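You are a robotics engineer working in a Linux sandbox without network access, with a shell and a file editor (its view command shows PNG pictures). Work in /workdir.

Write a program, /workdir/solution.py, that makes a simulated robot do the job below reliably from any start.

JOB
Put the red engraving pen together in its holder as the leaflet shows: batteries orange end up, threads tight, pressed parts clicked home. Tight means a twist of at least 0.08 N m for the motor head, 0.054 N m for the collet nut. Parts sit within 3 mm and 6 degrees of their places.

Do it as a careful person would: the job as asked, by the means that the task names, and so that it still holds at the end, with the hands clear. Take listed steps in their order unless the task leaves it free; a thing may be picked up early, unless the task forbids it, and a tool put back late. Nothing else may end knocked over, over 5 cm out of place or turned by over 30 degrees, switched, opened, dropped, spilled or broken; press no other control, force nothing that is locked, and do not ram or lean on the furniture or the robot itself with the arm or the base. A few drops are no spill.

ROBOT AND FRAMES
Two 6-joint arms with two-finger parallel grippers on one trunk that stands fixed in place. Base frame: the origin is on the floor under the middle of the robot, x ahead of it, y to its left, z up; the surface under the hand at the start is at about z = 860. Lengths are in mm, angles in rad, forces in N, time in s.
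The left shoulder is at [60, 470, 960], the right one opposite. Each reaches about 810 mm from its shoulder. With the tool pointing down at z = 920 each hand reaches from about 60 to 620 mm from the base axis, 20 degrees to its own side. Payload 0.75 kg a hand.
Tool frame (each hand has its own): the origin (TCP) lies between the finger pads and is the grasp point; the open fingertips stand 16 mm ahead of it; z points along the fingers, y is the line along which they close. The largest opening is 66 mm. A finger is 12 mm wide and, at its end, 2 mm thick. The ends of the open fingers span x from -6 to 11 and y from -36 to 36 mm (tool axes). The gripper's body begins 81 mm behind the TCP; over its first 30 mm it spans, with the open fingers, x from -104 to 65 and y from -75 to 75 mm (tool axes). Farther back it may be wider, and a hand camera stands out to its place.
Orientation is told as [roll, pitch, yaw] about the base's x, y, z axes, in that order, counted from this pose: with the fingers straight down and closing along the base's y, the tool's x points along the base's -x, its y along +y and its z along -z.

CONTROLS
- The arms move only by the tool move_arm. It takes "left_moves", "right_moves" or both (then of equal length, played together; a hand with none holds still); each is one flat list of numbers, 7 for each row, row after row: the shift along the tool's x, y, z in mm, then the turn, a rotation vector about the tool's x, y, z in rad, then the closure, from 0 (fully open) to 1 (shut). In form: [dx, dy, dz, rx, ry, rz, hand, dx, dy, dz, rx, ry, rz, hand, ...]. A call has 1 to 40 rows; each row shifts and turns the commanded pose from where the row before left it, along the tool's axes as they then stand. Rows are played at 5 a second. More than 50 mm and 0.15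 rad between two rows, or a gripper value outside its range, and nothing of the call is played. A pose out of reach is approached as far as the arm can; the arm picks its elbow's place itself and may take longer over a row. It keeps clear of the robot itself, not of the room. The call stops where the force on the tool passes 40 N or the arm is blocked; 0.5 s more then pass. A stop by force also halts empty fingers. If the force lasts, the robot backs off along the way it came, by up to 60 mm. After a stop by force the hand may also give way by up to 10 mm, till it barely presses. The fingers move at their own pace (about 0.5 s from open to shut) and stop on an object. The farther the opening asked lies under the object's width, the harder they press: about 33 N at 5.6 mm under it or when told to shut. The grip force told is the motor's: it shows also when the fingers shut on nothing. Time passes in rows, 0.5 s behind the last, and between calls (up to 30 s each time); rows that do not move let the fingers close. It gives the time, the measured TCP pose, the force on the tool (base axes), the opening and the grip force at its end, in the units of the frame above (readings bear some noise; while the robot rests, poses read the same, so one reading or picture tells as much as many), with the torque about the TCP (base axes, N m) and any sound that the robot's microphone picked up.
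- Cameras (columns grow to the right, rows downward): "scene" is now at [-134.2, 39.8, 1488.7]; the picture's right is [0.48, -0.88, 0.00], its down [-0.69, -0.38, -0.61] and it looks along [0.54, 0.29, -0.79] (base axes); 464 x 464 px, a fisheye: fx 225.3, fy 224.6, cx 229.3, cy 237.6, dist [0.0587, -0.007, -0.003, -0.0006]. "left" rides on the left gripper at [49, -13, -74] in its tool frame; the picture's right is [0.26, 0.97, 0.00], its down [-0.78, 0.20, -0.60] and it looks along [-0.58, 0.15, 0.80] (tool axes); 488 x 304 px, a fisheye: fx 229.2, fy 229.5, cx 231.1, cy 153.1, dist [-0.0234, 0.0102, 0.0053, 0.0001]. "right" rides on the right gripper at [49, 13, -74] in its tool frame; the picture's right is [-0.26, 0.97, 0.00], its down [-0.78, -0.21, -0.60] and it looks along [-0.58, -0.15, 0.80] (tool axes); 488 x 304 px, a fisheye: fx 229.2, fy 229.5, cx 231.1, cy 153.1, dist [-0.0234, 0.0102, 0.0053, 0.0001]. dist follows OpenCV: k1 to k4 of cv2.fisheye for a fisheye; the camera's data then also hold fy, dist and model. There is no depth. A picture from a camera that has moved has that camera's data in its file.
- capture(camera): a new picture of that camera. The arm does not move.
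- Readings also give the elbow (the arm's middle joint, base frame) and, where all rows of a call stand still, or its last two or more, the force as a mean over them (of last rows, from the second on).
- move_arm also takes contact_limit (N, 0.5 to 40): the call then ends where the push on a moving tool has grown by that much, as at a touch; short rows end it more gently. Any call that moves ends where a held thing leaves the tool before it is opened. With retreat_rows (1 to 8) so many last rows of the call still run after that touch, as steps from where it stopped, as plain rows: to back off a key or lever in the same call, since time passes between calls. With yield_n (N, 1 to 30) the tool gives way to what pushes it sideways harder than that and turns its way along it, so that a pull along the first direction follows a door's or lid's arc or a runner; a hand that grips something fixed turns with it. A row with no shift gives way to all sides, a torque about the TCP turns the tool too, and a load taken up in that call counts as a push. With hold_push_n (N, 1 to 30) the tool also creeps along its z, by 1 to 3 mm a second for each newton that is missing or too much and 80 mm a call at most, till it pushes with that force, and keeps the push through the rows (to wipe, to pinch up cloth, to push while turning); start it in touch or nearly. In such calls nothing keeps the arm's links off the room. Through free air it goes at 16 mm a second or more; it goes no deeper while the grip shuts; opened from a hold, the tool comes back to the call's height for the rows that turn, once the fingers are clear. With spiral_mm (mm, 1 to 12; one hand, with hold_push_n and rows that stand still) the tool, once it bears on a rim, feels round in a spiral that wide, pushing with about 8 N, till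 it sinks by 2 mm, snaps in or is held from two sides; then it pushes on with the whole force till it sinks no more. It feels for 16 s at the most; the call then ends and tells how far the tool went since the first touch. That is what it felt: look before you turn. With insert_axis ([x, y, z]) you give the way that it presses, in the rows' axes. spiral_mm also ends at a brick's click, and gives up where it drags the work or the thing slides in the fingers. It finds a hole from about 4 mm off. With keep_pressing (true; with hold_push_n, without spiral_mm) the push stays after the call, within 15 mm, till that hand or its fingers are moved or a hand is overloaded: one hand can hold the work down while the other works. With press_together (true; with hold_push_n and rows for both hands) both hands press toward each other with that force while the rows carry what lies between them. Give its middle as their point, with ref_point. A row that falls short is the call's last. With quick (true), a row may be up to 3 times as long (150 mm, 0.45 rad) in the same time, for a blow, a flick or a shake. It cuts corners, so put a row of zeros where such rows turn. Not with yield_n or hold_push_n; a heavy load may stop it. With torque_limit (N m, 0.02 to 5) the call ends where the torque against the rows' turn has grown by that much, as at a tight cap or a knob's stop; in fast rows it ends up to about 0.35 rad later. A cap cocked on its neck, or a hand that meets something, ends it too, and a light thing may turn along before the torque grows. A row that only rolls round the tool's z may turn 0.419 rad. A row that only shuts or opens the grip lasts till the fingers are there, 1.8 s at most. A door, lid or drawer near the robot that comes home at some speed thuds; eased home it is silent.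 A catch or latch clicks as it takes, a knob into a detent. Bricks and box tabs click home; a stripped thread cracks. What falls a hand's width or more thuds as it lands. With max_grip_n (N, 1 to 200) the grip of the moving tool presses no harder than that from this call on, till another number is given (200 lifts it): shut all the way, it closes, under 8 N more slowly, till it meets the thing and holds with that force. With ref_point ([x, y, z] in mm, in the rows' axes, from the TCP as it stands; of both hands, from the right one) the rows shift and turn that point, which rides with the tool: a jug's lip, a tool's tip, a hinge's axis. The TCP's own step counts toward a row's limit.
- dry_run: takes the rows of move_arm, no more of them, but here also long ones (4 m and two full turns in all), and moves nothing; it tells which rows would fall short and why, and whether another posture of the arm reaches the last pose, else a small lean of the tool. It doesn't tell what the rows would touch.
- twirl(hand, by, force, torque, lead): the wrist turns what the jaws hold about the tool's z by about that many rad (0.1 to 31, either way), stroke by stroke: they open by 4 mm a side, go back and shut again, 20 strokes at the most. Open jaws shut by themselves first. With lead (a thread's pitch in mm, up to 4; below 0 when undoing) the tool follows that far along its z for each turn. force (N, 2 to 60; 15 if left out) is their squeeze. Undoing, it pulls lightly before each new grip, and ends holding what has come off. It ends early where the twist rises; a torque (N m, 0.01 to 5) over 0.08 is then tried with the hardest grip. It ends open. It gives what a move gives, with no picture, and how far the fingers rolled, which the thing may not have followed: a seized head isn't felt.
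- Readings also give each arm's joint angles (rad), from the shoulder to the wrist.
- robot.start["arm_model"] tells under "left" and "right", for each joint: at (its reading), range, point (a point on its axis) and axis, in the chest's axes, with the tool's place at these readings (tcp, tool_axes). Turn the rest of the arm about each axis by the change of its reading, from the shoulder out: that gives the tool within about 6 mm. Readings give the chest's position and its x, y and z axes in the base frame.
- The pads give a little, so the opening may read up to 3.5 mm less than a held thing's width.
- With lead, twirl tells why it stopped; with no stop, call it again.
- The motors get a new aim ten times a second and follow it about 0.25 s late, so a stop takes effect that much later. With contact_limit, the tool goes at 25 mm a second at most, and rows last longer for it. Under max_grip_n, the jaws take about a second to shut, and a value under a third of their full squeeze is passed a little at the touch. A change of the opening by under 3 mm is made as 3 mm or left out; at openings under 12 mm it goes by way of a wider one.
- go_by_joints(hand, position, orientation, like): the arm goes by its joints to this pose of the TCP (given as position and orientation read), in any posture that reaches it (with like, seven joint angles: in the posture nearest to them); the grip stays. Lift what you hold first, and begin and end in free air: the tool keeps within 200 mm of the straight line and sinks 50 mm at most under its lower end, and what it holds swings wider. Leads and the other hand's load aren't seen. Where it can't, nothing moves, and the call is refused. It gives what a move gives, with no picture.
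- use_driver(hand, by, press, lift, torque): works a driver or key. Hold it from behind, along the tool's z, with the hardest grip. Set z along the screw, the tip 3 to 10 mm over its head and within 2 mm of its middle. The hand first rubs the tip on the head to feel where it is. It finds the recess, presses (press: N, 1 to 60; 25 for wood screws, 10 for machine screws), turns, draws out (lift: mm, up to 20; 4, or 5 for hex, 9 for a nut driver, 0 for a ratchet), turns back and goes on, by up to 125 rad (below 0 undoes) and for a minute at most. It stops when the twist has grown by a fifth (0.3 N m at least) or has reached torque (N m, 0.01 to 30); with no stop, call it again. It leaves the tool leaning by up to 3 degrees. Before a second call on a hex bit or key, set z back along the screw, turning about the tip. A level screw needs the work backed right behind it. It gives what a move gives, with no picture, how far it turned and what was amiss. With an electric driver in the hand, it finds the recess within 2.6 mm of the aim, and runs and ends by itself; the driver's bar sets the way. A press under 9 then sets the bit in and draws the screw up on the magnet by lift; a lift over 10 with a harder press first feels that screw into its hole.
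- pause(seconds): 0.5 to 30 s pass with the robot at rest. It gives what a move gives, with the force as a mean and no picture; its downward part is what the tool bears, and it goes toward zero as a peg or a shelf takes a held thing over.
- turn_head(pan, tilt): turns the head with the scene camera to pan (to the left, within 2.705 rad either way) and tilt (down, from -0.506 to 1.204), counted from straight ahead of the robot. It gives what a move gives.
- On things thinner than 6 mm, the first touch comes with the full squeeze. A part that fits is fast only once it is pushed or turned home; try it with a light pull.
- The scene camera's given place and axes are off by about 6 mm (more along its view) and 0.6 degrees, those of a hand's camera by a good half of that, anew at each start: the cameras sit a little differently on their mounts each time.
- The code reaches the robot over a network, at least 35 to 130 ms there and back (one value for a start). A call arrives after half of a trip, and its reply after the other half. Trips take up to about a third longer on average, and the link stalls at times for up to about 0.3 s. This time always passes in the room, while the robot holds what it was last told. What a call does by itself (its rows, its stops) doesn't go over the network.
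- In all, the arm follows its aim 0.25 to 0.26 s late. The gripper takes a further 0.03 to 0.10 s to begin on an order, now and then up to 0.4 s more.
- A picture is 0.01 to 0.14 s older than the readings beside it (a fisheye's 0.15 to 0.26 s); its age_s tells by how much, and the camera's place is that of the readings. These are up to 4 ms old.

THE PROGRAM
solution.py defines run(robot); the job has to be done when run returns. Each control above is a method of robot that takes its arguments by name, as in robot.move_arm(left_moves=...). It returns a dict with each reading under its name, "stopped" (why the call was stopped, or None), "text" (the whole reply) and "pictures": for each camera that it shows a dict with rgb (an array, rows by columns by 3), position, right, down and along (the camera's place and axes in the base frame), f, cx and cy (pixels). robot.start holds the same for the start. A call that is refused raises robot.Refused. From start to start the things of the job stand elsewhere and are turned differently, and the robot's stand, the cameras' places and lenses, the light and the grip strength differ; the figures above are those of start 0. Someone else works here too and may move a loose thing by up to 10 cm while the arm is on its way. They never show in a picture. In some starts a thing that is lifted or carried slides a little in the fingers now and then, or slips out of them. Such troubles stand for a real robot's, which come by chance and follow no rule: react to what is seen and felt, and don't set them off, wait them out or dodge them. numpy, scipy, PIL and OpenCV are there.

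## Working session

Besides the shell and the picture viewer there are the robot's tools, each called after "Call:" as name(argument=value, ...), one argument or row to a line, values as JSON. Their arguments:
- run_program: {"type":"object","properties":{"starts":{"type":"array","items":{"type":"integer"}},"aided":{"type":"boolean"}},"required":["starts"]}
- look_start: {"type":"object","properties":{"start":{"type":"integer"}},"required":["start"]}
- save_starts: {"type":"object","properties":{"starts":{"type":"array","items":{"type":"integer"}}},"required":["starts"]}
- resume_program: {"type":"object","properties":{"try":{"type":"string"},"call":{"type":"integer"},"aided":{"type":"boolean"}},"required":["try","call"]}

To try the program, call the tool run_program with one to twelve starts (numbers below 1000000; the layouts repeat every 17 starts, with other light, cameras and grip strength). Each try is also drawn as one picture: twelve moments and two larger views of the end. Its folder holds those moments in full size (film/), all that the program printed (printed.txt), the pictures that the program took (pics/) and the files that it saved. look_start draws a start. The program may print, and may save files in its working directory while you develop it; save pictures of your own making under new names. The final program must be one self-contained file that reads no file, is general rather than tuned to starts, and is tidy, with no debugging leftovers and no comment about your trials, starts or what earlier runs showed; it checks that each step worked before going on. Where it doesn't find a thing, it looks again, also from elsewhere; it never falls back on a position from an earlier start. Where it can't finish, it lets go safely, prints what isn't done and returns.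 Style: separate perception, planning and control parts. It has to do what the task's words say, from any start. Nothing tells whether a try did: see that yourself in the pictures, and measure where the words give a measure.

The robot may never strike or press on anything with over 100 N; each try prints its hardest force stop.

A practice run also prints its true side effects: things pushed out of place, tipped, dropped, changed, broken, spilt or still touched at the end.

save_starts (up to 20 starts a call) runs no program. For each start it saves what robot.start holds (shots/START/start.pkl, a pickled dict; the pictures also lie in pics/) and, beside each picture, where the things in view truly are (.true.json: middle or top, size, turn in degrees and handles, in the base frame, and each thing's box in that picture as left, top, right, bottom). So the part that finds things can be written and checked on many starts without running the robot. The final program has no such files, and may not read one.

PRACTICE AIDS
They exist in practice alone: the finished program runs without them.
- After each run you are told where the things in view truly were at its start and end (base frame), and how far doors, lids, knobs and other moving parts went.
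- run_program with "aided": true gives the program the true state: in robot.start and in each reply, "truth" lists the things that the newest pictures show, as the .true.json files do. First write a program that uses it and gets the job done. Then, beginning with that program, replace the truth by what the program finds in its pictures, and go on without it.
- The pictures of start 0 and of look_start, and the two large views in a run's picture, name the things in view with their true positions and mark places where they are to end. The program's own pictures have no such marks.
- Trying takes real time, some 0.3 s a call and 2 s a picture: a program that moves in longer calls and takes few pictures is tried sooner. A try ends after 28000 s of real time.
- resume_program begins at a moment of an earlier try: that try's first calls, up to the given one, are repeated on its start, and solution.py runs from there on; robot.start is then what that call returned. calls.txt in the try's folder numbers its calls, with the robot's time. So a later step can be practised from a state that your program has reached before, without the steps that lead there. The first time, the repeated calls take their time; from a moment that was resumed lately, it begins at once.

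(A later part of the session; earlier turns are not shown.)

```bash
cd /workdir && cat dev/c_see.py
```

```text
# ======================================================================================================
# Perception
# ======================================================================================================

def camera_pose(data):
    axes = np.array([data['right'], data['down'], data['along']]).T
    return pose(data['position'], Rotation.from_matrix(axes).as_matrix())


def spread(shift, turn):
    """Covariance of a twist from standard deviations in mm and degrees."""
    return np.diag(np.r_[np.ones(3) * shift, np.ones(3) * turn * DEG] ** 2)


def spread_about(frame, shift, turn):
    """The same for a twist along the axes of a frame and about its origin, as seen by what the frame lies in."""
    M = lever(-frame[:3, 3]) @ both(frame[:3, :3])
    return M @ spread(shift, turn) @ M.T


class Picture:
    """A fisheye picture.  The camera sits at `mount` on `base`, which is known within `doubt`."""
    RIM = 246

    def __init__(self, data, base, mount, doubt, arm=None):
        self.focal, self.centre = np.array([data['f'], data['fy']]), np.array([data['cx'], data['cy']])
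        self.dist = np.array(data['dist'])
        self.rgb = np.asarray(data['rgb'])
        self.image = cv2.GaussianBlur(self.rgb.astype('f4'), (0, 0), .7)
        self.base, self.mount, self.doubt, self.arm = base, mount, doubt, arm
        self.width = arm.width if arm else None
        self.tensors = {}

    @property
    def camera(self):
        return self.base @ self.mount

    @property
    def eye(self):
        return self.camera[:3, 3]

    def stretch(self, angle):
        return 1 + np.polyval(np.r_[self.dist[::-1], 0], angle * angle)

    def project(self, points):
        p = apply(inverse(self.camera), points)
        off_axis = norm(p[..., :2]) + 1e-9
        angle = np.arctan2(off_axis, p[..., 2]).clip(0, 1.6)
        return self.centre + self.focal * p[..., :2] * (angle * self.stretch(angle) / off_axis)[..., None]

    def ray(self, pixels):
        p = (pixels - self.centre) / self.focal
        angle = radius = norm(p)
        for _ in range(8):
            angle = radius / self.stretch(angle)
        return np.concatenate([unit(p) * np.sin(angle)[..., None], np.cos(angle)[..., None]], -1) @ self.camera[:3, :3].T

    def inside(self, pixels):
        return ((pixels > 3).all(-1) & (pixels < np.array(self.rgb.shape[1::-1]) - 4).all(-1)
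                & (norm(pixels - self.centre) < self.RIM))

    def trace(self, points, tangents):
        """Pixels of points on edges, the edges' normals there, and which of them are of use."""
        pixels = self.project(points)
        along = self.project(points + .1 * tangents) - pixels
        usable = self.inside(pixels) & (norm(along) * norm(points - self.eye) > .025 * self.focal[0])
        return pixels, unit(along)[..., ::-1] * [1, -1], usable

    def sample(self, pixels, image=None):
        image = self.image if image is None else image
        flat = pixels.reshape(-1, 2).astype('f4')
        grid = np.pad(flat, ((0, 1000 - len(flat) % 1000), (0, 0))).reshape(-1, 1000, 2)
        values = cv2.remap(image, grid, None, cv2.INTER_LINEAR, borderMode=cv2.BORDER_REPLICATE)
        return values.reshape(-1, *image.shape[2:])[:len(flat)].reshape(*pixels.shape[:-1], *image.shape[2:])

    def tensor(self, blur):
        """The direction of the edge at each pixel, near full strength for all but faint edges."""
        if blur not in self.tensors:
            gx, gy = cv2.Sobel(self.image, cv2.CV_32F, 1, 0) / 8, cv2.Sobel(self.image, cv2.CV_32F, 0, 1) / 8
            tensor = np.dstack([(gx * gx).sum(2), (gx * gy).sum(2), (gy * gy).sum(2)])
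            tensor /= (np.sqrt(tensor[..., 0] + tensor[..., 2]) + 4)[..., None] ** 2
            self.tensors[blur] = cv2.GaussianBlur(tensor, (0, 0), blur)
        return self.tensors[blur]

    def agreement(self, pixels, normals, blur):
        """Near 1 where the picture has an edge with that normal, near 0 or below elsewhere."""
        a, b = normals[..., 0], normals[..., 1]
        weights = np.stack([a * a - b * b / 2, 3 * a * b, b * b - a * a / 2], -1)
        return (self.sample(pixels, self.tensor(blur)) * weights).sum(-1)

    def find_edges(self, pixels, normals, reach):
        """How far along each normal the likeliest edge lies, and its contrast."""
        steps = np.arange(-reach - 1.5, reach + 1.6, .5)
        lines = pixels[:, None] + steps[:, None] * normals[:, None]
        sideways = (normals[:, ::-1] * [1, -1])[:, None]
        profile = sum(self.sample(lines + k * sideways) for k in (-1, 0, 1)) / 3
        slope = norm(profile[:, 2:] - profile[:, :-2])
        before, here, after = slope[:, :-2], slope[:, 1:-1], slope[:, 2:]
        merit = ((here >= before) & (here > after)) * np.sqrt(here) * np.exp(-(steps[2:-2] / reach) ** 2)
        best = np.arange(len(pixels)), merit.argmax(1)
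        fine = .25 * (before - after)[best] / (before - 2 * here + after)[best].clip(None, -1e-6)
        found = merit[best] > 0
        return np.where(found, steps[2:-2][best[1]] + fine, 0), here[best] * found

    def sensitivity(self, points, pixels, normals):
        """How many pixels each point moves along its normal for a mm along each axis."""
        return np.stack([((self.project(points + 1e-3 * e) - pixels) * normals).sum(1) for e in np.eye(3)], 1) * 1e3


class Calibration:
    """A Kalman filter for how a hand's true pose differs from what its motors tell.

    The state holds the joints' offsets, the sag of three joints, a twist of the arm's foot about the
    middle of the work, and a small twist of the hand that takes up what is left and wanders as it moves.
    """
    PRIOR = np.r_[[.04] * 6, [.012] * 3, 10, 10, 3, .004, .004, .03, 1.5, 1.5, 1.5, .005, .005, .005]
    WANDER = spread(.9, .25)
    PIVOT = np.array([400., 0., TABLE_Z])

    def __init__(self, linkage):
        self.linkage, self.state, self.last_seen = linkage, np.zeros(len(self.PRIOR)), None
        self.cov = np.diag(self.PRIOR ** 2)

    def loads(self, q):
        T, points, axes = self.linkage.chain(q)
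        return np.diag(-np.cross(axes, T[:3, 3] - 100 * T[:3, 2] - points)[:, 2] / 300)[:, [1, 2, 4]]

    def offsets(self, q):
        return self.state[:6] + self.loads(q) @ self.state[6:9]

    def frames(self):
        return nudged(np.eye(4), self.state[9:15], self.PIVOT), nudged(np.eye(4), self.state[15:])

    def true(self, q, read=None):
        """The true pose at motor angles q.  `read` is the pose that the motors tell, if finer than q."""
        foot, hand = self.frames()
        finer = np.eye(4) if read is None else inverse(self.linkage.forward(q)) @ read
        return foot @ self.linkage.forward(q + self.offsets(q)) @ finer @ hand

    def motors(self, T, near=np.zeros(6)):
        """The motor angles that truly give the pose, or None."""
        foot, hand = self.frames()
        q = self.linkage.solve(inverse(foot) @ T @ inverse(hand), near)
        return None if q is None else q - self.offsets(q)

    def jacobian(self, q):
        T, joints = self.true(q), self.linkage.jacobian(q + self.offsets(q))
        return np.hstack([joints, joints @ self.loads(q), lever(T[:3, 3] - self.PIVOT), both(T[:3, :3])])

    def doubt(self, q):
        """The covariance of the true pose, for a picture taken now."""
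        moved = 1. if self.last_seen is None else min(1., .05 + 8 * np.abs(q - self.last_seen).max())
        self.cov[15:, 15:] += self.WANDER * moved
        self.last_seen = q
        J = self.jacobian(q)
        return J @ self.cov @ J.T

    def learn(self, q, correction, left):
        """Takes in that a picture moved the pose at q by this twist and left this covariance."""
        J = self.jacobian(q)
        before = J @ self.cov @ J.T
        gain = self.cov @ J.T @ np.linalg.inv(before)
        self.state = self.state + gain @ correction
        self.cov = self.cov - gain @ (before - left) @ gain.T


class Outline:
    """The edge points of all things that one picture should show."""

    def __init__(self, picture, bodies, arms, wanted=None):
        eye, rows = picture.eye, []
        solids = [(shape, body.pose, -.3) for body in bodies for shape in body.shapes]
        for arm in arms:
            own = arm is picture.arm
            hand = arm.gripper.solids(picture.base, picture.width, False) if own else arm.gripper.solids(arm.pose, arm.width)
            solids += [(shape, T, .6 if own else 1.5) for shape, T in hand]
        for body in wanted or bodies:
            T = body.pose
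            rows += [(apply(T, points), tangents @ T[:3, :3].T, np.full(len(points), trust), np.full(len(points), body))
                     for shape in body.shapes for points, tangents, trust in shape.edges(apply(inverse(T), eye))]
        points, tangents, trust, owner = (np.concatenate(column) for column in zip(*rows))
        pixels, normals, seen = picture.trace(points, tangents)
        for shape, T, grow in solids:
            back = inverse(T)
            seen[seen] = ~shape.hides(apply(back, points[seen]), apply(back, eye), grow)
        crowding = (norm(picture.project(points + 2.5 * tangents) - pixels) / 3).clip(0, 1)
        self.points, self.tangents, self.trust, self.owner, self.pixels, self.normals = (
            column[seen] for column in (points, tangents, trust * crowding, owner, pixels, normals))


def robust_weights(offsets, contrast, reach):
    return (contrast > 2) * (contrast / 10).clip(0, 1) / (1 + (offsets / (.3 * reach)) ** 2) / .6 ** 2


class Eyes:
    """Fits the models of the things to pictures."""
    NEAR, FAR = (3, 2, 1.5, 1.5), (7, 5, 4, 3, 2, 1.5, 1.5)
    DRAWS = np.random.default_rng(0).normal(size=(600, 6)) * np.linspace(0, 2, 600)[:, None]

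    def __init__(self, bodies, arms):
        self.bodies, self.arms = bodies, arms

    def outline(self, picture, wanted=None):
        return Outline(picture, self.bodies, self.arms, wanted)

    def score(self, pictures, wanted):
        """How well the pictures show these bodies where they are thought to be, and how much of them."""
        total = weight = 0
        for picture in pictures:
            seen = self.outline(picture, wanted)
            offsets, contrast = picture.find_edges(seen.pixels, seen.normals, 2)
            match = picture.agreement(seen.pixels, seen.normals, .5) * np.exp(-offsets ** 2) * (contrast > 2)
            total, weight = total + match @ seen.trust, weight + seen.trust.sum()
        return total / (weight + 1e-6), weight

    def fit(self, pictures, loose=(), reaches=NEAR, priors=None):
        """Moves the cameras and the loose bodies until the models' edges lie on those of the pictures.

        `loose` pairs each body with the covariance of its pose in its own frame; `priors` are the poses
        about which the covariances hold.  Returns the covariance of each camera and body after the fit.
        """
        movers = list(pictures) + [body for body, _ in loose]
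        priors = priors or {}
        homes = [priors.get(m, m.base if isinstance(m, Picture) else m.place) for m in movers]
        size = 6 * len(movers)
        for reach in reaches:
            H, b = np.zeros((size, size)), np.zeros(size)
            frames = [m.base if isinstance(m, Picture) else m.pose for m in movers]
            for picture in pictures:
                seen = self.outline(picture)
                offsets, contrast = picture.find_edges(seen.pixels, seen.normals, reach)
                pull = picture.sensitivity(seen.points, seen.pixels, seen.normals)
                J = np.hstack([np.hstack([pull, np.cross(seen.points - T[:3, 3], pull)])
                               * (self.carried(seen.owner, m) - (m is picture))[:, None] for m, T in zip(movers, frames)])
                weighted = J.T * seen.trust * robust_weights(offsets, contrast, reach)
                H, b = H + weighted @ J, b + weighted @ offsets
            for k, (mover, T, home) in enumerate(zip(movers, frames, homes)):
                if k < len(pictures):
                    cov = mover.doubt
                else:
                    home = T @ inverse(mover.place) @ home
                    cov = both(home[:3, :3]) @ loose[k - len(pictures)][1] @ both(home[:3, :3]).T
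                block, information = slice(6 * k, 6 * k + 6), np.linalg.inv(cov)
                H[block, block] += information
                b[block] += information @ twist_between(T, home)
            steps = np.linalg.solve(H, b).reshape(-1, 6)
            for body, T, step in list(zip(movers, frames, steps))[len(pictures):]:
                body.place = body.place @ inverse(T) @ nudged(T, step)
            for picture, step in zip(pictures, steps):
                self.move_camera(picture, nudged(picture.base, step))
        cov = np.linalg.inv(H)
        return {mover: cov[6 * k:6 * k + 6, 6 * k:6 * k + 6] for k, mover in enumerate(movers)}

    def carried(self, owners, mover):
        """1 for each edge point that moves with this body, or with the hand of this picture."""
        carrier = mover.arm if isinstance(mover, Picture) else mover
        riders = {body for body in self.bodies if carrier is not None and body.rides_on(carrier)}
        return np.array([owner in riders for owner in owners], float)

    @staticmethod
    def move_camera(picture, base):
        picture.base = base
        if picture.arm and picture.arm.latest is picture:
            picture.arm.pose = base

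    def aim_camera(self, picture, span, rolls=(0,), tries=1):
        """Finds the camera's pose when it may be off by up to `span` pixels.  Returns score and covariance."""
        prior, options = picture.base, []
        seen = self.outline(picture, [body for body in self.bodies if not body.rides_on(picture.arm)])
        if len(seen.points) < 30:
            return 0., picture.doubt
        keep = slice(None, None, len(seen.points) // 200 + 1)
        middle = np.average(seen.pixels, 0, seen.trust)
        shifts = np.array(list(itertools.product(np.arange(-span, span + 1, 2.), repeat=2)))
        for roll in rolls:
            R = rot_z(roll * DEG)[:2, :2]
            pixels = middle + (seen.pixels[keep] - middle) @ R.T + shifts[:, None]
            scores = picture.agreement(pixels, seen.normals[keep] @ R.T, 2.) @ seen.trust[keep]
            sight = picture.ray(middle)
            turn = swing(picture.ray(middle + shifts[scores.argmax()]), sight) - sight * roll * DEG
            options.append((scores.max(), nudged(prior, np.r_[0, 0, 0, turn], picture.eye)))
        results = []
        for _, start in sorted(options, key=lambda option: -option[0])[:tries]:
            self.move_camera(picture, start)
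            cov = self.fit([picture], reaches=self.FAR, priors={picture: prior})[picture]
            results.append((self.score([picture], None)[0], picture.base, cov))
        score, base, cov = max(results, key=lambda result: result[0])
        self.move_camera(picture, base)
        return score, cov

    def search(self, pictures, body, cov, blur=1.2):
        """Moves the body to the pose that suits the pictures best, among poses spread as the covariance says."""
        twists = self.DRAWS @ np.linalg.cholesky(cov).T
        T = body.pose
        moves = np.array([T @ nudged(np.eye(4), twist) for twist in twists]) @ inverse(T)
        scores = -.1 * (self.DRAWS ** 2).sum(1)
        for picture in pictures:
            seen = self.outline(picture, [other for other in self.bodies if other.rides_on(body)])
            turns = moves[:, :3, :3].transpose(0, 2, 1)
            pixels, normals, usable = picture.trace(seen.points @ turns + moves[:, None, :3, 3], seen.tangents @ turns)
            scores += (picture.agreement(pixels, normals, blur) * usable) @ seen.trust
        body.place = body.place @ nudged(np.eye(4), twists[scores.argmax()])


def locate_camera_on_hand(pictures, given):
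    """The camera's true pose in the tool frame, from the outlines of the open fingers.

    The pictures' bases are set to the tool frame for this.  Returns the pose and the share of edges found.
    """
    rows = [(apply(jaw, start + np.subtract(end, start) * ((np.arange(n) + 1) / (n + 1))[:, None]),
             np.tile(jaw[:3, :3] @ unit(np.subtract(end, start)), (n, 1)), np.full(n, least))
            for jaw in Gripper.jaws(pictures[0].width) for start, end, n, least in Gripper.OUTLINE]
    points, tangents, least = (np.concatenate(column) for column in zip(*rows))
    bases = [picture.base for picture in pictures]
    shifts = np.array(list(itertools.product(np.arange(-11, 11.1), np.arange(-7, 7.1), np.arange(-13, 13.1))))
    scores = 0
    for picture in pictures:
        picture.base, picture.mount = np.eye(4), given
        pixels, normals, usable = picture.trace(points - shifts[:, None], tangents)
        scores = scores + (picture.agreement(pixels, normals, 1.5) * usable).sum(1)
    mount, information = shifted(given, shifts[scores.argmax()]), np.linalg.inv(spread(5, .25))
    for reach in Eyes.FAR[2:]:
        H, b, found = information.copy(), information @ twist_between(mount, given), []
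        for picture in pictures:
            picture.mount = mount
            pixels, normals, usable = picture.trace(points, tangents)
            offsets, contrast = picture.find_edges(pixels, normals, reach)
            pull = picture.sensitivity(points, pixels, normals)
            J = -np.hstack([pull, np.cross(points - mount[:3, 3], pull)])
            weighted = J.T * usable * (contrast > least) / (1 + (offsets / (.25 * reach)) ** 2) / .5 ** 2 / len(pictures)
            H, b = H + weighted @ J, b + weighted @ offsets
            found.append(((contrast > least) & (np.abs(offsets) < .7))[usable & (least > 2)].mean())
        mount = nudged(mount, np.linalg.solve(H, b))
    for picture, base in zip(pictures, bases):
        picture.base, picture.mount = base, mount
    return mount, np.mean(found)
```

```bash
cd /workdir && cat dev/d_plan.py dev/e_ctrl.py
```

```text
# ======================================================================================================
# Planning
# ======================================================================================================

GRIP_POINT = np.array([3., 0., 13.])


def hand_at(point, R):
    """The tool pose with these axes that has the point between its fingertips."""
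    return pose(point - R @ GRIP_POINT, R)


class Planner:
    """Finds postures and paths that are in reach and keep clear of the things and of the other arm."""
    LINK_RADIUS = 42.
    TRAVEL_MARGIN = 16.

    def __init__(self, bodies, obstacles, arms):
        self.bodies, self.obstacles, self.arms = bodies, obstacles, arms

    def other(self, arm):
        return next(other for other in self.arms if other is not arm)

    @staticmethod
    def link_points(arm, q):
        shoulder, _, elbow, wrist = arm.linkage.chain(q)[1][:4]
        return np.vstack([np.linspace(shoulder, elbow, 8)[3:], np.linspace(elbow, wrist, 11)[1:]])

    def clearance(self, arm, q, width, touching=(), other=True):
        """The least gap around the arm at q, less an allowance for the parts that are not placed as finely.

        The fingers and what they hold may touch the bodies in `touching`.  `other` is True for the other
        arm as it stands, a list of its postures with its width, or False.
        """
        T = arm.calibration.true(q)
        fine = [apply(T, arm.gripper.fingers_skin(width))]
        fine += [apply(T @ body.place, body.skin) for body in self.bodies if body.carrier is arm and body not in touching]
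        fine, frame, links = np.vstack(fine), apply(T, arm.gripper.frame_skin), self.link_points(arm, q)
        points = np.vstack([fine, frame, links])
        allowance = np.r_[np.zeros(len(fine)), np.full(len(frame), 4), np.full(len(links), self.LINK_RADIUS)]
        gap = (points[:, 2] - allowance).min() - TABLE_Z
        for body in self.bodies + self.obstacles:
            if body.carrier not in self.arms:
                first = len(fine) * (body in touching)
                local = apply(inverse(body.pose), points[first:])
                extra = 5 * (body in self.obstacles)
                gap = min([gap] + [(shape.distance(local) - allowance[first:]).min() - extra for shape in body.shapes])
        partner = self.other(arm)
        for q_other, width_other in [(partner.q, partner.width)] if other is True else other or ():
            T_other = partner.calibration.true(q_other)
            gap = min(gap, (norm(points[:, None] - self.link_points(partner, q_other)).min(1) - allowance).min()
                      - self.LINK_RADIUS - 5)
            if norm(T_other[:3, 3] - T[:3, 3]) < 500:
                solids = partner.gripper.solids(T_other, width_other)
                solids += [(shape, T_other @ body.place) for body in self.bodies if body.carrier is partner for shape in body.shapes]
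                gap = min([gap] + [(shape.distance(apply(inverse(F), points)) - allowance).min() - 12 for shape, F in solids])
        return gap

    @staticmethod
    def posture(arm, T, near=np.zeros(6), slack=4.):
        """Motor angles for a pose that leave the arm some reach to spare, or None."""
        q = arm.calibration.motors(T, near)
        return None if q is None or arm.linkage.slack(arm.linkage.forward(q)) < slack else q

    @staticmethod
    def strain(arm, q):
        """How awkward a posture is for fine moves: stretched out, or with the wrist straight or twisted."""
        slack = arm.linkage.slack(arm.linkage.forward(q))
        return 12 / slack + 4 * max(0, .45 - abs(q[4])) + .25 * q[3] ** 2 + max(0, abs(q[5]) - 2.6) * 3

    def leg_is_clear(self, arm, start, end, margin):
        reach = np.abs(end - start) @ [600, 550, 450, 180, 230, 110] + 1e-6
        done = 0.
        while done < 1:
            gap = self.clearance(arm, start + (end - start) * done, arm.width)
            if gap < margin:
                return False
            done += max(gap - margin, 10) / reach
        return True

    def detours(self, arm, q):
        """Postures above this one and drawn back from it."""
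        T = arm.calibration.true(q)
        back = unit((arm.linkage.shoulder - T[:3, 3]) * [1, 1, 0])
        shifts = [UP * rise + away for rise in (0, 40, 90, 160, 240) for away in (0, 70 * back, 160 * back, np.array([-110, 0, 0]))]
        found = [self.posture(arm, shifted(T, shift), q) for shift in shifts[1:]]
        return [via for via in found if via is not None and self.clearance(arm, via, arm.width) > self.TRAVEL_MARGIN]

    def route(self, arm, goal):
        """Postures to go through on the way to the goal, the goal last."""
        start, checked = arm.q, {}
        leaving, arriving = (min(self.TRAVEL_MARGIN, self.clearance(arm, q, arm.width) - 2) for q in (start, goal))
        if self.leg_is_clear(arm, start, goal, max(min(leaving, arriving), 8)):
            return [goal]

        def clear(a, b):
            if (id(a), id(b)) not in checked:
                margin = min(leaving if a is start else self.TRAVEL_MARGIN, arriving if b is goal else self.TRAVEL_MARGIN)
                checked[id(a), id(b)] = self.leg_is_clear(arm, a, b, margin)
            return checked[id(a), id(b)]

        first, last = self.detours(arm, start), self.detours(arm, goal)
        paths = [[start, via, goal] for via in first + last] + [[start, a, b, goal] for a in first for b in last]
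        paths.sort(key=lambda path: norm(np.diff(path, axis=0) * [1, 1, .8, .3, .4, .2]).sum() + .1 * len(path))
        for path in paths:
            if clear(*path[:2]) and clear(*path[-2:]) and clear(*path[1:3]):
                return path[1:]
        raise Trouble(f'the {arm.side} arm has no clear way')

    @staticmethod
    def cheapest(options, gap_of, wanted, least):
        """Of (cost, choice) pairs the best, where each mm by which the gap falls short of `wanted` costs too."""
        best, lowest = None, np.inf
        for cost, choice in sorted(options, key=lambda option: option[0]):
            if cost >= lowest:
                break
            gap = gap_of(choice)
            cost += 2 * max(0, 1 - (gap - least) / (wanted - least)) ** 2
            if gap >= least and cost < lowest:
                best, lowest = choice, cost
        return lowest, best

    def viewpoint(self, arm, target, azimuths, tilts, distances, cost=lambda azimuth: 0, other=True, sights=()):
        """A posture from which the hand's camera has the target in the middle, or None.

        Tilts and distances are listed with the best first.  The other hand must not hide the `sights`.
        """
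        options = []
        for azimuth, (i, tilt), (j, distance) in itertools.product(azimuths, enumerate(tilts), enumerate(distances)):
            R = leaning(azimuth, tilt * DEG)
            T = pose(target - R @ (arm.mount[:3, 3] + arm.mount[:3, 2] * distance), R)
            q = self.posture(arm, T)
            if q is not None:
                options.append((cost(azimuth) + .15 * i + .25 * j + .3 * self.strain(arm, q), q))
        partner = self.other(arm)

        def gap_of(q):
            eye = apply(arm.calibration.true(q), arm.mount[:3, 3])
            q_other, width = (partner.q, partner.width) if other is True else other[0] if other else (None, None)
            for shape, T in partner.gripper.solids(partner.calibration.true(q_other), width) if len(sights) else ():
                if shape.hides(apply(inverse(T), sights), apply(inverse(T), eye), 1.).any():
                    return -1
            return self.clearance(arm, q, 66, other=other)

        return self.cheapest(options, gap_of, 25, 12)[1]

    def grasp(self, part, poses, height, tilts, opening, seat, spins, turns):
        """The best way to take a part that has one of these (equal) poses and bring it upright to the seat.

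        Returns the arm, the part's pose, the tool's pose in the part's frame and the azimuth at the seat.
        """
        options = []
        for arm, flipped, (rank, tilt) in itertools.product(self.arms, (0, 1), enumerate(tilts)):
            held = hand_at(UP * height, leaning(0, tilt * DEG) @ rot_z(np.pi * flipped))
            toward, places = heading(seat[:3, 3] - arm.linkage.shoulder), []
            for turn in turns:
                q = self.posture(arm, seat @ pose(R=rot_z(turn)) @ held, slack=25)
                if q is not None:
                    places.append((self.strain(arm, q) + abs(wrap(turn - toward)), turn))
            for T, spin in itertools.product(poses, spins) if places else ():
                grip = pose(R=rot_z(spin)) @ held
                q = self.posture(arm, T @ grip, slack=10)
                slant = abs((T @ grip)[2, 1])
                if q is not None and slant < .45 and (T @ grip)[2, 2] < -.3:
                    cost = min(places)[0] + self.strain(arm, q) + .15 * rank + .6 * flipped + 3 * slant
                    options.append((cost, (arm, T, grip, min(places)[1], q)))

        def gap_of(choice):
            arm, T, grip, _, q = choice
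            above = self.posture(arm, shifted(T @ grip, UP * 40), q)
            return -1 if above is None else min(self.clearance(arm, at, opening, [part], other=False) for at in (q, above))

        cost, best = self.cheapest(options, gap_of, 6, -1)
        return best and best[:4]

    def parking(self, arm):
        """A posture that leaves the work to the other arm."""
        options = []
        for waist, radius, height in itertools.product((15, 30, 45, 60, 75), (230, 300), (1080, 1140, 1200)):
            R = leaning(arm.linkage.mirror * waist * DEG, 15 * DEG)
            point = arm.linkage.shoulder * [1, 1, 0] + rot_z(arm.linkage.mirror * waist * DEG) @ [radius, 0, height]
            q = self.posture(arm, pose(point, R))
            if q is not None:
                options.append((abs(waist - 45) / 60 + (height - 1080) / 200 + (radius - 230) / 300, q))
        return self.cheapest(options, lambda q: self.clearance(arm, q, 66, other=False), 45, 15)[1]


# ======================================================================================================
# Control
# ======================================================================================================

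class Rig:
    """The robot: makes the calls and keeps both arms' readings up to date."""

    def __init__(self, robot):
        self.robot, self.text, self.stopped = robot, '', None
        self.arms = [Arm(self, side, robot.start) for side in ('left', 'right')]

    def call(self, name, **arguments):
        try:
            reply = getattr(self.robot, name)(**arguments)
        except self.robot.Refused as refusal:
            raise Trouble(f'{name} was refused: {refusal}') from None
        if 'left_position' in reply:
            self.text, self.stopped = reply['text'], reply['stopped']
            for arm in self.arms:
                arm.note(reply)
        return reply


class Arm:
    """One arm.  `pose` is the true pose of its tool, `aim` the pose that its motors were last told.

    The joints are soft and stick, so the aim has to lead the wanted pose; `lead` is that twist.
    """
    STIFFNESS = np.array([290., 290., 295., 110., 110., 110.]) * 1e3
    SAG = np.array([.0117, .007, .014])
    FRICTION = np.array([.003, .0085, .0075, .004, .0035, .004])
    FULL_WIDTH = 66.

    def __init__(self, rig, side, start):
        model = start['arm_model'][side]
        self.rig, self.side, self.latest = rig, side, None
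        self.linkage = Linkage(side, np.add(model['point'][1], np.round(start['chest position'])))
        self.calibration = Calibration(self.linkage)
        given = camera_pose(start['pictures'][side])
        self.mount = self.given_mount = inverse(self.linkage.forward(self.linkage.from_reading(model['at']))) @ given
        self.gripper = Gripper(self.mount)
        self.note(start)
        self.aim, self.closure = None, 0.

    def note(self, reply):
        self.q = self.linkage.from_reading(reply[f'{self.side}_joint angles'])
        R = Rotation.from_euler('xyz', reply[f'{self.side}_orientation']).as_matrix() @ FINGERS_DOWN
        self.read = pose(reply[f'{self.side}_position'], R)
        self.pose = self.calibration.true(self.q, self.read)
        self.width = reply[f'{self.side}_grip_width']
        self.force, self.torque = np.array(reply[f'{self.side}_contact_force']), np.array(reply[f'{self.side}_torque'])

    def picture(self, data=None):
        data = data or self.rig.call('capture', camera=self.side)['pictures'][self.side]
        self.read = camera_pose(data) @ inverse(self.given_mount)
        self.pose = self.calibration.true(self.q, self.read)
        self.latest = Picture(data, self.pose, self.mount, self.calibration.doubt(self.q), self)
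        return self.latest

    def learn(self, cov):
        """Takes the fitted pose of the latest picture into the calibration."""
        correction = twist_between(self.calibration.true(self.q, self.read), self.latest.base)
        self.calibration.learn(self.q, correction, cov)
        self.pose = self.calibration.true(self.q, self.read)

    def swing_to(self, q):
        """Goes by the joints to these motor angles, leading them by what the arm's weight takes away."""
        told = q - self.calibration.loads(q) @ self.SAG
        aim = self.linkage.forward(told)
        self.rig.call('go_by_joints', hand=self.side, position=aim[:3, 3].tolist(),
                      orientation=Rotation.from_matrix(aim[:3, :3] @ FINGERS_DOWN).as_euler('xyz').tolist(),
                      like=self.linkage.to_reading(told).tolist())
        self.aim = aim

    def travel_to(self, q, splits=2):
        """The same, in shorter legs where the robot refuses a long one."""
        try:
            self.swing_to(q)
        except Trouble:
            if not splits:
                raise
            self.travel_to((self.q + q) / 2, splits - 1)
            self.travel_to(q, splits - 1)

    def play(self, aims, still=0, **options):
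        """Sends the motors through these aims, one a row."""
        rows = []
        for aim in aims:
            twist = twist_between(self.aim, aim)
            parts = int(max(norm(twist[:3]) / 45, norm(twist[3:]) / .14)) + 1
            for _ in range(parts):
                rows += [*twist.reshape(2, 3).dot(self.aim[:3, :3]).ravel() / parts, self.closure]
                self.aim = nudged(self.aim, twist / parts)
        rows += [0, 0, 0, 0, 0, 0, self.closure] * still
        self.rig.call('move_arm', **{f'{self.side}_moves': [float(x) for x in rows]}, **options)
        if self.rig.stopped:
            self.aim = None
            raise Trouble(f'the {self.side} arm was stopped: {self.rig.stopped}')

    def move(self, twist, step=10., **options):
        """Shifts and turns the aim by a twist, at most `step` a row."""
        if self.aim is None:
            self.swing_to(self.q)
        twist = np.r_[twist, np.zeros(6 - len(twist))]
        if self.linkage.slack(nudged(self.aim, twist)) < .5:
            raise Trouble(f'a pose is out of the {self.side} arm\'s reach')
        rows = min(40, int(max(norm(twist[:3]) / step, norm(twist[3:]) / .08)) + 1)
        self.play([nudged(self.aim, twist * (i + 1) / rows) for i in range(rows)], **options)

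    def leading(self, q, sense, push=0.):
        """The aim that holds the motors at q while each joint is about to move in the given sense.

        With `push`, the fingertips also press straight down with that force.
        """
        loads, J = self.calibration.loads(q), self.linkage.jacobian(q)
        friction = self.FRICTION * np.r_[1, abs(loads[1, 0]), 1, 1, 1, 1]
        rise = (lever(self.linkage.forward(q)[:3, :3] @ GRIP_POINT) @ J)[2]
        return self.linkage.forward(q - loads @ self.SAG + friction * sense - push * rise / self.STIFFNESS)

    def follow(self, poses, still=0, **options):
        """Moves the tool through these poses, one a row, leading each joint by its friction."""
        if self.aim is None:
            self.swing_to(self.q)
        path = [self.motors(T) for T in [self.pose] + poses]
        steps = np.diff(path, axis=0)
        senses = np.tanh(8 * steps / (norm(steps)[:, None] + 1e-6))
        self.play([self.leading(path[0], .7 * senses[0])] + [self.leading(q, sense) for q, sense in zip(path[1:], senses)], still, **options)

    def motors(self, T):
        q = self.calibration.motors(T, self.q)
        if q is None:
            raise Trouble(f'a pose is out of the {self.side} arm\'s reach')
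        return q

    def press(self, T, push, still=2):
        """Holds the tool toward a pose while it presses down."""
        q = self.motors(T)
        down = self.motors(shifted(T, -UP)) - q
        self.move(twist_between(self.aim, self.leading(q, np.tanh(8 * down / norm(down)), push)), 4., still=still)

    def glide(self, T, step=6., **options):
        """Moves the tool straight to a pose."""
        twist = twist_between(self.pose, T)
        rows = min(36, int(max(norm(twist[:3]) / step, norm(twist[3:]) / .06)) + 1)
        self.follow([nudged(self.pose, twist * (i + 1) / rows) for i in range(rows)], **options)

    def relax(self):
        """Takes all push out of the joints without moving them."""
        twist = twist_between(self.aim, self.leading(self.calibration.motors(self.pose, self.q), 0))
        self.move(twist, 15.)

    def miss(self, T, point):
        """How far the tool's own point lies from where the pose would have it."""
        return apply(T, point) - apply(self.pose, point)

    def outward(self):
        return unit((self.pose[:3, 3] - self.linkage.shoulder) * [1, 1, 0])

    def align(self, T, point, within=.4, swing=5., tries=8, log=False):
        """Brings the tool's own point down to the pose's.  Returns the sideways miss.

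        The joints stick and jump in small moves, so each try takes a run-up, always from the same side.
        """
        aside, bias = np.cross(UP, self.outward()) * swing, np.zeros(6)
        for i in range(tries):
            miss, turn = self.miss(T, point), twist_between(self.pose, T)[3:]
            if log: print('      align', REC.n, miss, turn / DEG)
            ease = 1 + i / tries
            if norm(miss[:2]) < within * ease and -2.5 < miss[2] < 1.5 and norm(turn) < .8 * DEG * ease:
                break
            if i:
                bias += np.r_[miss, turn] * max(.35, .8 / i ** .5)
            goal = nudged(T, bias, apply(T, point))
            self.follow([shifted(goal, aside * a + UP * h) for a, h in
                         ((.5, 9), (1, 15), (.5, 12), (0, 9), (0, 6), (0, 3), (0, 0))], 1)
        return norm(self.miss(T, point)[:2])

    def sink(self, T, point, pace=3., stall=5., log=False):
        """Lowers the tool's own point to the pose's, till it is there or bears on something.  Returns the height left."""
        lowest, idle = np.inf, 0.
        while True:
            miss, outward = self.miss(T, point), self.outward()
            if log: print('      sink', REC.n, miss, self.force)
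            if -miss[2] < lowest - .7:
                lowest, idle = -miss[2], 0.
            if miss[2] > -.7 or idle >= stall:
                return -miss[2]
            down = np.clip(-miss[2] * .8, 1.5, pace)
            self.move(outward * np.clip(miss @ outward * .5, -.15 * down, .15 * down) * (not idle) - UP * down, 1.6)
            idle += down

    def search_hole(self, force, spiral):
        """Lets the robot feel for a hole under the tool and push into it."""
        lag = self.aim[:3, 3] - self.read[:3, 3]
        self.play([], 2, hold_push_n=force, spiral_mm=spiral, insert_axis=(-self.pose[2, :3]).tolist())
        self.aim[:3, 3] = self.read[:3, 3] + lag

    def set_width(self, width, force=None):
        """Opens or shuts the fingers, and waits until they are there."""
        if self.aim is None:
            self.swing_to(self.q)
        self.closure = float(np.clip(1 - width / self.FULL_WIDTH, 0, 1))
        self.play([], 1, **({} if force is None else {'max_grip_n': force}))
```

```bash
cd /workdir && cat dev/f_job.py dev/z_dev.py dev/xc.py; for i in 23 26 27; do echo "## x$i"; cat dev/x$i.py; done
```

```text
# ======================================================================================================
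# The job
# ======================================================================================================

class Job:
    def __init__(self, robot):
        self.rig = Rig(robot)
        self.arms = self.rig.arms
        self.board = Body('board', BOARD)
        self.holder = Body('holder', HOLDER, pose(HOLDER_AT), self.board)
        self.parts = {name: Part(name) for name in Part.KINDS}
        self.bodies, self.obstacles = [self.board, self.holder], []
        for part in self.parts.values():
            if part.home:
                part.place, part.carrier = pose(part.home), self.board
                self.bodies.append(part)
        self.eyes, self.planner = Eyes(self.bodies, self.arms), Planner(self.bodies, self.obstacles, self.arms)

    def travel(self, arm, goal):
        for q in self.planner.route(arm, goal):
            arm.travel_to(q)

    def look(self, arms, loose=(), reaches=Eyes.NEAR, tag='', span=8):
        self.rig.call('pause', seconds=.5)
        pictures = [arm.picture() for arm in arms]
        before = [p.base for p in pictures], [b.pose for b, _ in loose]
        priors = {p: p.base for p in pictures}
        for p in pictures:
            self.eyes.aim_camera(p, span, (-1, 0, 1), 1)
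        cov = self.eyes.fit(pictures, loose, reaches, priors)
        for arm, picture in zip(arms, pictures):
            arm.learn(cov[picture])
        print(' look', REC.n, tag, *['%s %s %.2f' % (p.arm.side[0], twist_between(b, p.base) * [1, 1, 1, 57, 57, 57], self.eyes.score([p], None)[0]) for b, p in zip(before[0], pictures)])
        for T, (b, _) in zip(before[1], loose):
            print('     ', b.name, b.pose[:3, 3], 'axis', b.pose[:2, 2] / DEG, 'yaw %.1f' % (heading(b.pose[:, 0]) / DEG), 'moved', twist_between(T, b.pose) * [1, 1, 1, 57, 57, 57], 'sd', np.sqrt(np.diag(cov[b])) * [1, 1, 1, 57, 57, 57], *['%.2f/%.0f' % self.eyes.score([p], [b]) for p in pictures])
        snap(self.eyes, pictures, tag)
        return pictures

    def calibrate(self, arm):
        target = self.holder.point(20)
        toward = heading(target - arm.linkage.shoulder)
        for i, (turn, tilts, distances) in enumerate([(0, (15, 25), (260, 300)), (-35, (30, 40), (220, 260)), (35, (25, 35), (220, 260))]):
            q = self.planner.viewpoint(arm, target, toward + (turn + np.array([0, -10, 10, -20, 20])) * DEG, tilts, distances, lambda a: abs(a - toward - turn * DEG))
            self.travel(arm, q)
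            picture = arm.picture()
            if i == 0:
                arm.mount, found = locate_camera_on_hand([picture], arm.given_mount)
                print('mount', twist_between(arm.given_mount, arm.mount), found)
            b = picture.base
            score, cov = self.eyes.aim_camera(picture, 40 if i == 0 else 16, (-6, -3, 0, 3, 6) if i == 0 else (-2, 0, 2), 2)
            arm.learn(cov)
            print('cal', REC.n, arm.side, score, twist_between(b, picture.base) * [1, 1, 1, 57, 57, 57])
            snap(self.eyes, [picture], 'cal')


# ---- development harness (not part of the final program) ----
import pickle, time, traceback, io, os, sys
np.set_printoptions(precision=2,suppress=True,linewidth=200)
class Rec:
    def __init__(s,r): s.r=r; s.start=r.start; s.Refused=r.Refused; s.n=0; s.log=[]; s.clock=r.start.get('clock',0); s.truth=r.start.get('truth')
    def __getattr__(s,name):
        f=getattr(s.r,name)
        def g(**kw):
            s.n+=1
            try: d=f(**kw)
            except s.Refused as e: print('REFUSED',s.n,name,e); s.n-=1; raise
            s.clock=d.get('clock',s.clock); s.truth=d.get('truth',s.truth); s.log.append((s.n,name,kw,{k:v for k,v in d.items() if k!='pictures'}))
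            snd=[l for l in d.get('text','').split('\n') if l and not l.startswith(('left','right','clock','chest','head pan','picture','truth'))]
            if snd and name!='capture': print('  [%d %s]'%(s.n,name),' | '.join(snd)[:300])
            return d
        return g
REC=None
class Pk(pickle.Pickler):
    def persistent_id(s,o):
        if o is REC: return 'robot'
        if isinstance(o,type) and globals().get(o.__name__) is o and o.__module__==Rec.__module__: return o.__name__
        if isinstance(o,dict) and o and all(isinstance(k,float) for k in o): return 'empty'
        if isinstance(o,np.ndarray) and o.dtype==np.float32 and o.ndim==3: return 'none'
class Up(pickle.Unpickler):
    def persistent_load(s,k): return REC if k=='robot' else {} if k=='empty' else None if k=='none' else globals()[k]
def dump(o,f): 
    with open(f,'wb') as h: Pk(h).dump(o)
def load(f): return Up(open(f,'rb')).load()
def revive(p): p.image=cv2.GaussianBlur(p.rgb.astype('f4'),(0,0),.7); return p
def ckpt(job,tag):
    dump((job,REC.n),'ck_%s.pkl'%tag); print('== checkpoint',tag,'call',REC.n,'t=%.0f real %.0f'%(REC.clock,time.time()-T0))
def restore(path):
    job,REC.n=load(path); return job
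def overlay(eyes,p,sc=2,wanted=None):
    im=cv2.resize(np.ascontiguousarray(p.rgb[:,:,::-1]),None,fx=sc,fy=sc,interpolation=cv2.INTER_CUBIC); o=eyes.outline(p,wanted); off,c=p.find_edges(o.pixels,o.normals,2)
    for u,r,k in zip(o.pixels,off,c): cv2.circle(im,tuple(np.round(((u+.5)*sc-.5)*8).astype(int).tolist()),6,(0,255,0) if abs(r)<.6 and k>2 else (255,0,255),-1,cv2.LINE_AA,3)
    return np.ascontiguousarray(im[::-1,::-1]) if p.arm else im
def snap(eyes,pics,tag=''):
    dump((eyes.bodies,eyes.arms,pics),'v%04d_%s.pkl'%(REC.n,tag.replace(' ','_')))
def run(robot):
    global REC,T0
    REC=Rec(robot); T0=time.time()
    try: main(REC)
    except Exception: traceback.print_exc(file=sys.stdout)
    finally:
        pickle.dump(REC.log,open('log.pkl','wb')); print('calls',REC.n,'real %.0f'%(time.time()-T0)); print(' '*3000)
def truth(*names):
    for t in REC.truth or []:
        if any(n in t['name'] for n in names): print('   TRUE',t['name'],t['centre'],'yaw',t['yaw'],'tilt',t['tilt'],t['foot_top_z'])
def resume(robot,path):
    J=restore('/workdir/runs/'+path)
    for a in J.arms: a.note(robot.start)
    return J
Part.wide=property(lambda s:2*np.abs(s.skin[:,0]).max())
def doubt(J,b,k=1):
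    if b is J.holder: return spread((.6,.6,.03),(.03,.03,.8))*k*k
    if isinstance(b.carrier,Arm): return spread_about(inverse(b.place)@pose(GRIP_POINT),(.7,.3,.7),(.7,3,.7))*k*k
    if b.carrier is J.holder: return spread_about(pose(UP*15),(.15,.15,.1),(.8,.8,.8))*k*k
    if b.carrier is J.board or b.carrier is None: return spread((.6,.6,.1),(.5,.5,2))*k*k
    return spread((.2,.2,2),(.5,.5,.1))*k*k
def look(J,arms,bodies,tag='',k=1,span=8):
    J.rig.call('pause', seconds=.5); t0=time.process_time()
    pictures=[a.picture() for a in arms]; loose=[(b,doubt(J,b,k)) for b in bodies]
    before=[p.base for p in pictures],[b.pose for b in bodies]
    priors={p:p.base for p in pictures}; priors.update({b:b.place for b in bodies})
    for p in pictures: J.eyes.aim_camera(p,span,(-1,0,1),1)
    for b,c in loose: J.eyes.search(pictures,b,c)
    cov=J.eyes.fit(pictures,loose,Eyes.NEAR,priors)
    for a,p in zip(arms,pictures): a.learn(cov[p])
    D=np.array([1,1,1,57,57,57])
    print(' look',REC.n,tag,'cpu %.1f'%(time.process_time()-t0),*['%s %s %.2f'%(p.arm.side[0],twist_between(b,p.base)*D,J.eyes.score([p],None)[0]) for b,p in zip(before[0],pictures)])
    for T,b in zip(before[1],bodies):
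        print('     ',b.name,b.pose[:3,3],'axis',b.pose[:2,2]/DEG,'yaw %.1f'%(heading(b.pose[:,0])/DEG),'moved',twist_between(T,b.pose)*D,*['%.2f/%.0f'%J.eyes.score([p],[b]) for p in pictures])
    snap(J.eyes,pictures,tag); return pictures
def pick(J,a,part,h,az,tilt,opening,force,lift=50,log=0):
    R=leaning(az*DEG,tilt*DEG); g=lambda d=0:shifted(hand_at(part.point(h),R),UP*d); top=max(part.length-h,0)+8
    print('pick',part.name,'clearance',J.planner.clearance(a,J.planner.posture(a,g()),opening,[part]),'slack',a.linkage.slack(g()))
    J.travel(a,J.planner.posture(a,g(top+25))); a.set_width(opening)
    a.glide(g(top)); print('  glide miss',a.miss(g(top),GRIP_POINT))
    look(J,[a],[part],'pre')
    n=REC.n; a.glide(g(4)); a.align(g(4),GRIP_POINT,.7,min(5,(opening-part.wide)/2-1.5),log=log); a.sink(g(),GRIP_POINT,log=log); print('  lowered',REC.n-n,a.miss(g(),GRIP_POINT))
    a.set_width(0,force); print('  grip',a.width,a.miss(g(),GRIP_POINT))
    look(J,[a],[part],'shut'); part.put(part.pose,a); T=a.pose
    a.follow([shifted(T,UP*d) for d in (2,4,7,10,13,16,20,25,30,38,lift)]); print('  lift miss',a.miss(shifted(T,UP*lift),GRIP_POINT))
def observe(J,a,tgt,az,tilts=(45,35,55),d=(160,190)):
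    q=J.planner.viewpoint(a,tgt,(az+np.array([0,15,-15,30,-30]))*DEG,tilts,d,lambda x:abs(x-az*DEG),sights=np.array([tgt])); J.travel(a,q)
def seat(a,part,base,z,az=None):
    """tool pose that puts the part's foot at height z on base's axis"""
    F=base.pose@pose(UP*z); T=F@inverse(part.place)
    if az is not None: T=F@pose(R=rot_z(az*DEG-heading(T[:3,2])))@inverse(part.place)
    return T
def peck(J,a,part,base,z,others,az=None,within=.35,depth=5,tries=6,log=1):
    foot=lambda:part.place[:3,3]; g=lambda d:seat(a,part,base,z+d,az)
    a.glide(g(8)); print('  glide miss',a.miss(g(8),foot()))
    for i in range(tries):
        look(J,J.arms,others+[part],'hover')
        a.align(g(3),foot(),within,log=log)
        left=a.sink(g(-depth),foot(),log=log)
        print('  peck',i,'left',left)
        if left<depth-2.5: return True
        look(J,J.arms,others+[part],'rim'); print('   rim miss',a.miss(g(0),foot()))
        a.glide(g(8)); print('  glide miss',a.miss(g(8),foot()))
def lower(J,a,part,base,z,az=None,log=1):
    return a.sink(seat(a,part,base,z,az),part.place[:3,3],pace=5,stall=8,log=log)
def release(J,a,part,base,width,up=40):
    a.relax(); a.set_width(width); part.put(part.pose,base); T=a.pose
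    a.glide(shifted(T,UP*up)); print('  retreat miss',a.miss(shifted(T,UP*up),GRIP_POINT))
def orbit(a,T,centre,a0,a1,dz0=0,dz1=0,step=6,**kw):
    n=int(abs(a1-a0)/step)+1; h0=heading(T[:3,2])
    ps=[nudged(T,np.r_[0,0,dz0+(dz1-dz0)*(i+1)/n,0,0,(a0+(a1-a0)*(i+1)/n)*DEG-h0],centre) for i in range(n)]
    a.follow(ps,**kw); return a.miss(ps[-1],GRIP_POINT)
def tr(*names):
    print('   TRUE',*['%s %s y%d t%d z%s;'%(t['name'][:9],t['centre'][:2],t['yaw'],t['tilt'],t['foot_top_z']) for t in REC.truth or [] if any(n in t['name'] for n in names)])
def lying(centre,head,length):
    a=np.array([np.cos(head*DEG),np.sin(head*DEG),0]); return pose(np.array(centre)-a*length/2,np.c_[-UP,np.cross(a,-UP),a])
def doubt2(b):
    Rw=b.pose[:3,:3].T
    return spread_about(pose(UP*b.length/2,Rw),(2,2,1),(2,2,8))
_doubt=doubt
def doubt(J,b,k=1): return doubt2(b)*k*k if b.carrier is None else _doubt(J,b,k)
def take(J,a,part,grip,opening,force,top=25,lift=50,log=0,within=.7):
    g=lambda d=0:shifted(part.pose@grip,UP*d)
    print('take',part.name,a.side,'clearance',J.planner.clearance(a,J.planner.posture(a,g()),opening,[part]),'slack',a.linkage.slack(g()),'tool z',g()[:3,2])
    J.travel(a,J.planner.posture(a,g(top+25))); a.set_width(opening)
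    if part.carrier is None: look(J,[a],[part],'far')
    a.glide(g(top)); look(J,[a],[part],'pre')
    n=REC.n; a.glide(g(4)); a.align(g(4),GRIP_POINT,within,min(5,(opening-part.wide)/2-1.5),log=log); a.sink(g(),GRIP_POINT,log=log); print('  lowered',REC.n-n,a.miss(g(),GRIP_POINT))
    if force is None: return
    a.set_width(0,force); print('  grip',a.width,a.miss(g(),GRIP_POINT)); lift_up(J,a,part,lift)
def lift_up(J,a,part,lift=50):
    look(J,[a],[part],'shut'); part.put(part.pose,a); T=a.pose
    a.follow([shifted(T,UP*d) for d in (2,4,7,10,13,16,20,25,30,38,lift)]); print('  lift miss',a.miss(shifted(T,UP*lift),GRIP_POINT))
def gf(a): return REC.log[-1][3][a.side+'_grip_force']
def park(J,a): J.travel(a,J.planner.parking(a))
def push(J,a,part,base,z,az,forces):
    foot=part.place[:3,3]; T=seat(a,part,base,z,az)
    for f in forces:
        left=-a.miss(T,foot)[2]
        a.press(shifted(T,UP*max(left-2,0)),f); print('  push',f,a.miss(T,foot),twist_between(a.pose,T)[3:]/DEG,a.force,a.width)
def squash(s,a):
    y=inverse(s.pose)[:3,:3]@a.pose[:3,1]; s.place=s.place@pose(R=rot_z(heading(y)-np.pi/2)); s.shapes=[Squashed(Part.KINDS[s.name][2][0],min(1,(a.width+.6)/25.8))]
## x23
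def main(robot):
    J=resume(robot,'034_start13/ck_on.pkl'); L,R=J.arms; P=J.planner; a=L
    b=J.parts['barrel']; H=J.holder; m=J.parts['motor head']; u=J.parts['burr']; n=J.parts['collet nut']
    a.relax(); a.set_width(26); n.put(n.pose,m); n.place=pose(UP*56)
    R.swing_to(P.viewpoint(R,m.point(50),np.array([75,85,65])*DEG,(55,45,65),(200,220),other=False))
    look(J,[L,R],[H,b,n],'free'); tr('nut','holder','barrel')
    A,B=-15,-115; az=-61; bias=np.zeros(3)
    for k in range(1,14):
        c=n.point(8); T=hand_at(c,leaning(az*DEG,45*DEG))
        if k==1: print('clear',[(round(P.clearance(a,q,26,[n])),round(q[4],2)) for z in (A,-65,B) for q in [P.posture(a,hand_at(c,leaning(z*DEG,45*DEG)))]])
        e=orbit(a,shifted(T,bias),c+bias,az,A,step=7)-bias; print('back',e,'bias',bias)
        a.set_width(0,20); print(' grip',a.width,gf(a),a.miss(hand_at(c,leaning(A*DEG,45*DEG)),GRIP_POINT))
        e2=orbit(a,shifted(T,bias),c+bias,A,B,-.5,-.5,step=7,still=3)-bias; print('  turn',e2,a.force,a.torque)
        bias=bias+(e+e2)/2*.5*np.array([1,1,0]); az=B
        a.set_width(26)
        look(J,[R],[b,n],'free'); tr('nut','holder','barrel','motor'); print('   nut z',n.place[2,3]); n.place=pose(UP*n.place[2,3])
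        ckpt(J,'s%d'%k)
        if abs(heading(H.pose[:,0]))>8*DEG: break
## x26
def main(robot):
    J=resume(robot,'036_start13/ck_nut.pkl'); L,R=J.arms; P=J.planner
    b=J.parts['barrel']; H=J.holder; m=J.parts['motor head']; u=J.parts['burr']; n=J.parts['collet nut']; c=J.parts['cap']
    L.swing_to(L.q); L.glide(shifted(L.pose,UP*50)); L.set_width(66); n.place=pose(UP*53.6)
    c.place=lying((321,-233,878),37,46); J.bodies.append(c)
    a,T,grip,turn=P.grasp(c,[c.place],28,(75,65,85),40,m.pose@pose(UP*53),np.arange(-180,180,10)*DEG,np.arange(-100,101,10)*DEG)
    print(a.side,turn/DEG,grip); o=P.other(a)
    observe(J,o,m.point(80),-45 if o is L else 45,(55,45,65),(190,220))
    take(J,a,c,grip,40,None,log=1); ckpt(J,'at')
    for f in (1,3,6,10,15):
        a.set_width(0,f); print(f,a.width,gf(a)); look(J,[a],[c],'shut%d'%f); tr('cap')
## x27
def main(robot):
    J=resume(robot,'038_start13/ck_at.pkl'); L,R=J.arms; P=J.planner; a=R; az=45
    b=J.parts['barrel']; H=J.holder; m=J.parts['motor head']; u=J.parts['burr']; n=J.parts['collet nut']; c=J.parts['cap']
    a.set_width(0,200); print(a.width); lift_up(J,a,c,60)
    J.travel(a,P.posture(a,seat(a,c,m,94+25,az)))
    look(J,[L,R],[b,c],'hover'); tr('cap'); ckpt(J,'held')
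    if not peck(J,a,c,m,72,[b],az,within=.6,depth=8,tries=2): ckpt(J,'rim'); return
    look(J,[L,R],[b,c],'in'); tr('cap')
    a.glide(seat(a,c,m,58,az),3); look(J,[L,R],[b,c],'in'); tr('cap'); ckpt(J,'on')
    push(J,a,c,m,50,az,(0,2,4,8,12,16,20,24))
    look(J,[L,R],[b,c],'pushed'); tr('cap')
    release(J,a,c,m,42,50)
    look(J,[L,R],[H,b,c],'free'); tr('cap','holder','ring'); ckpt(J,'cap')
```

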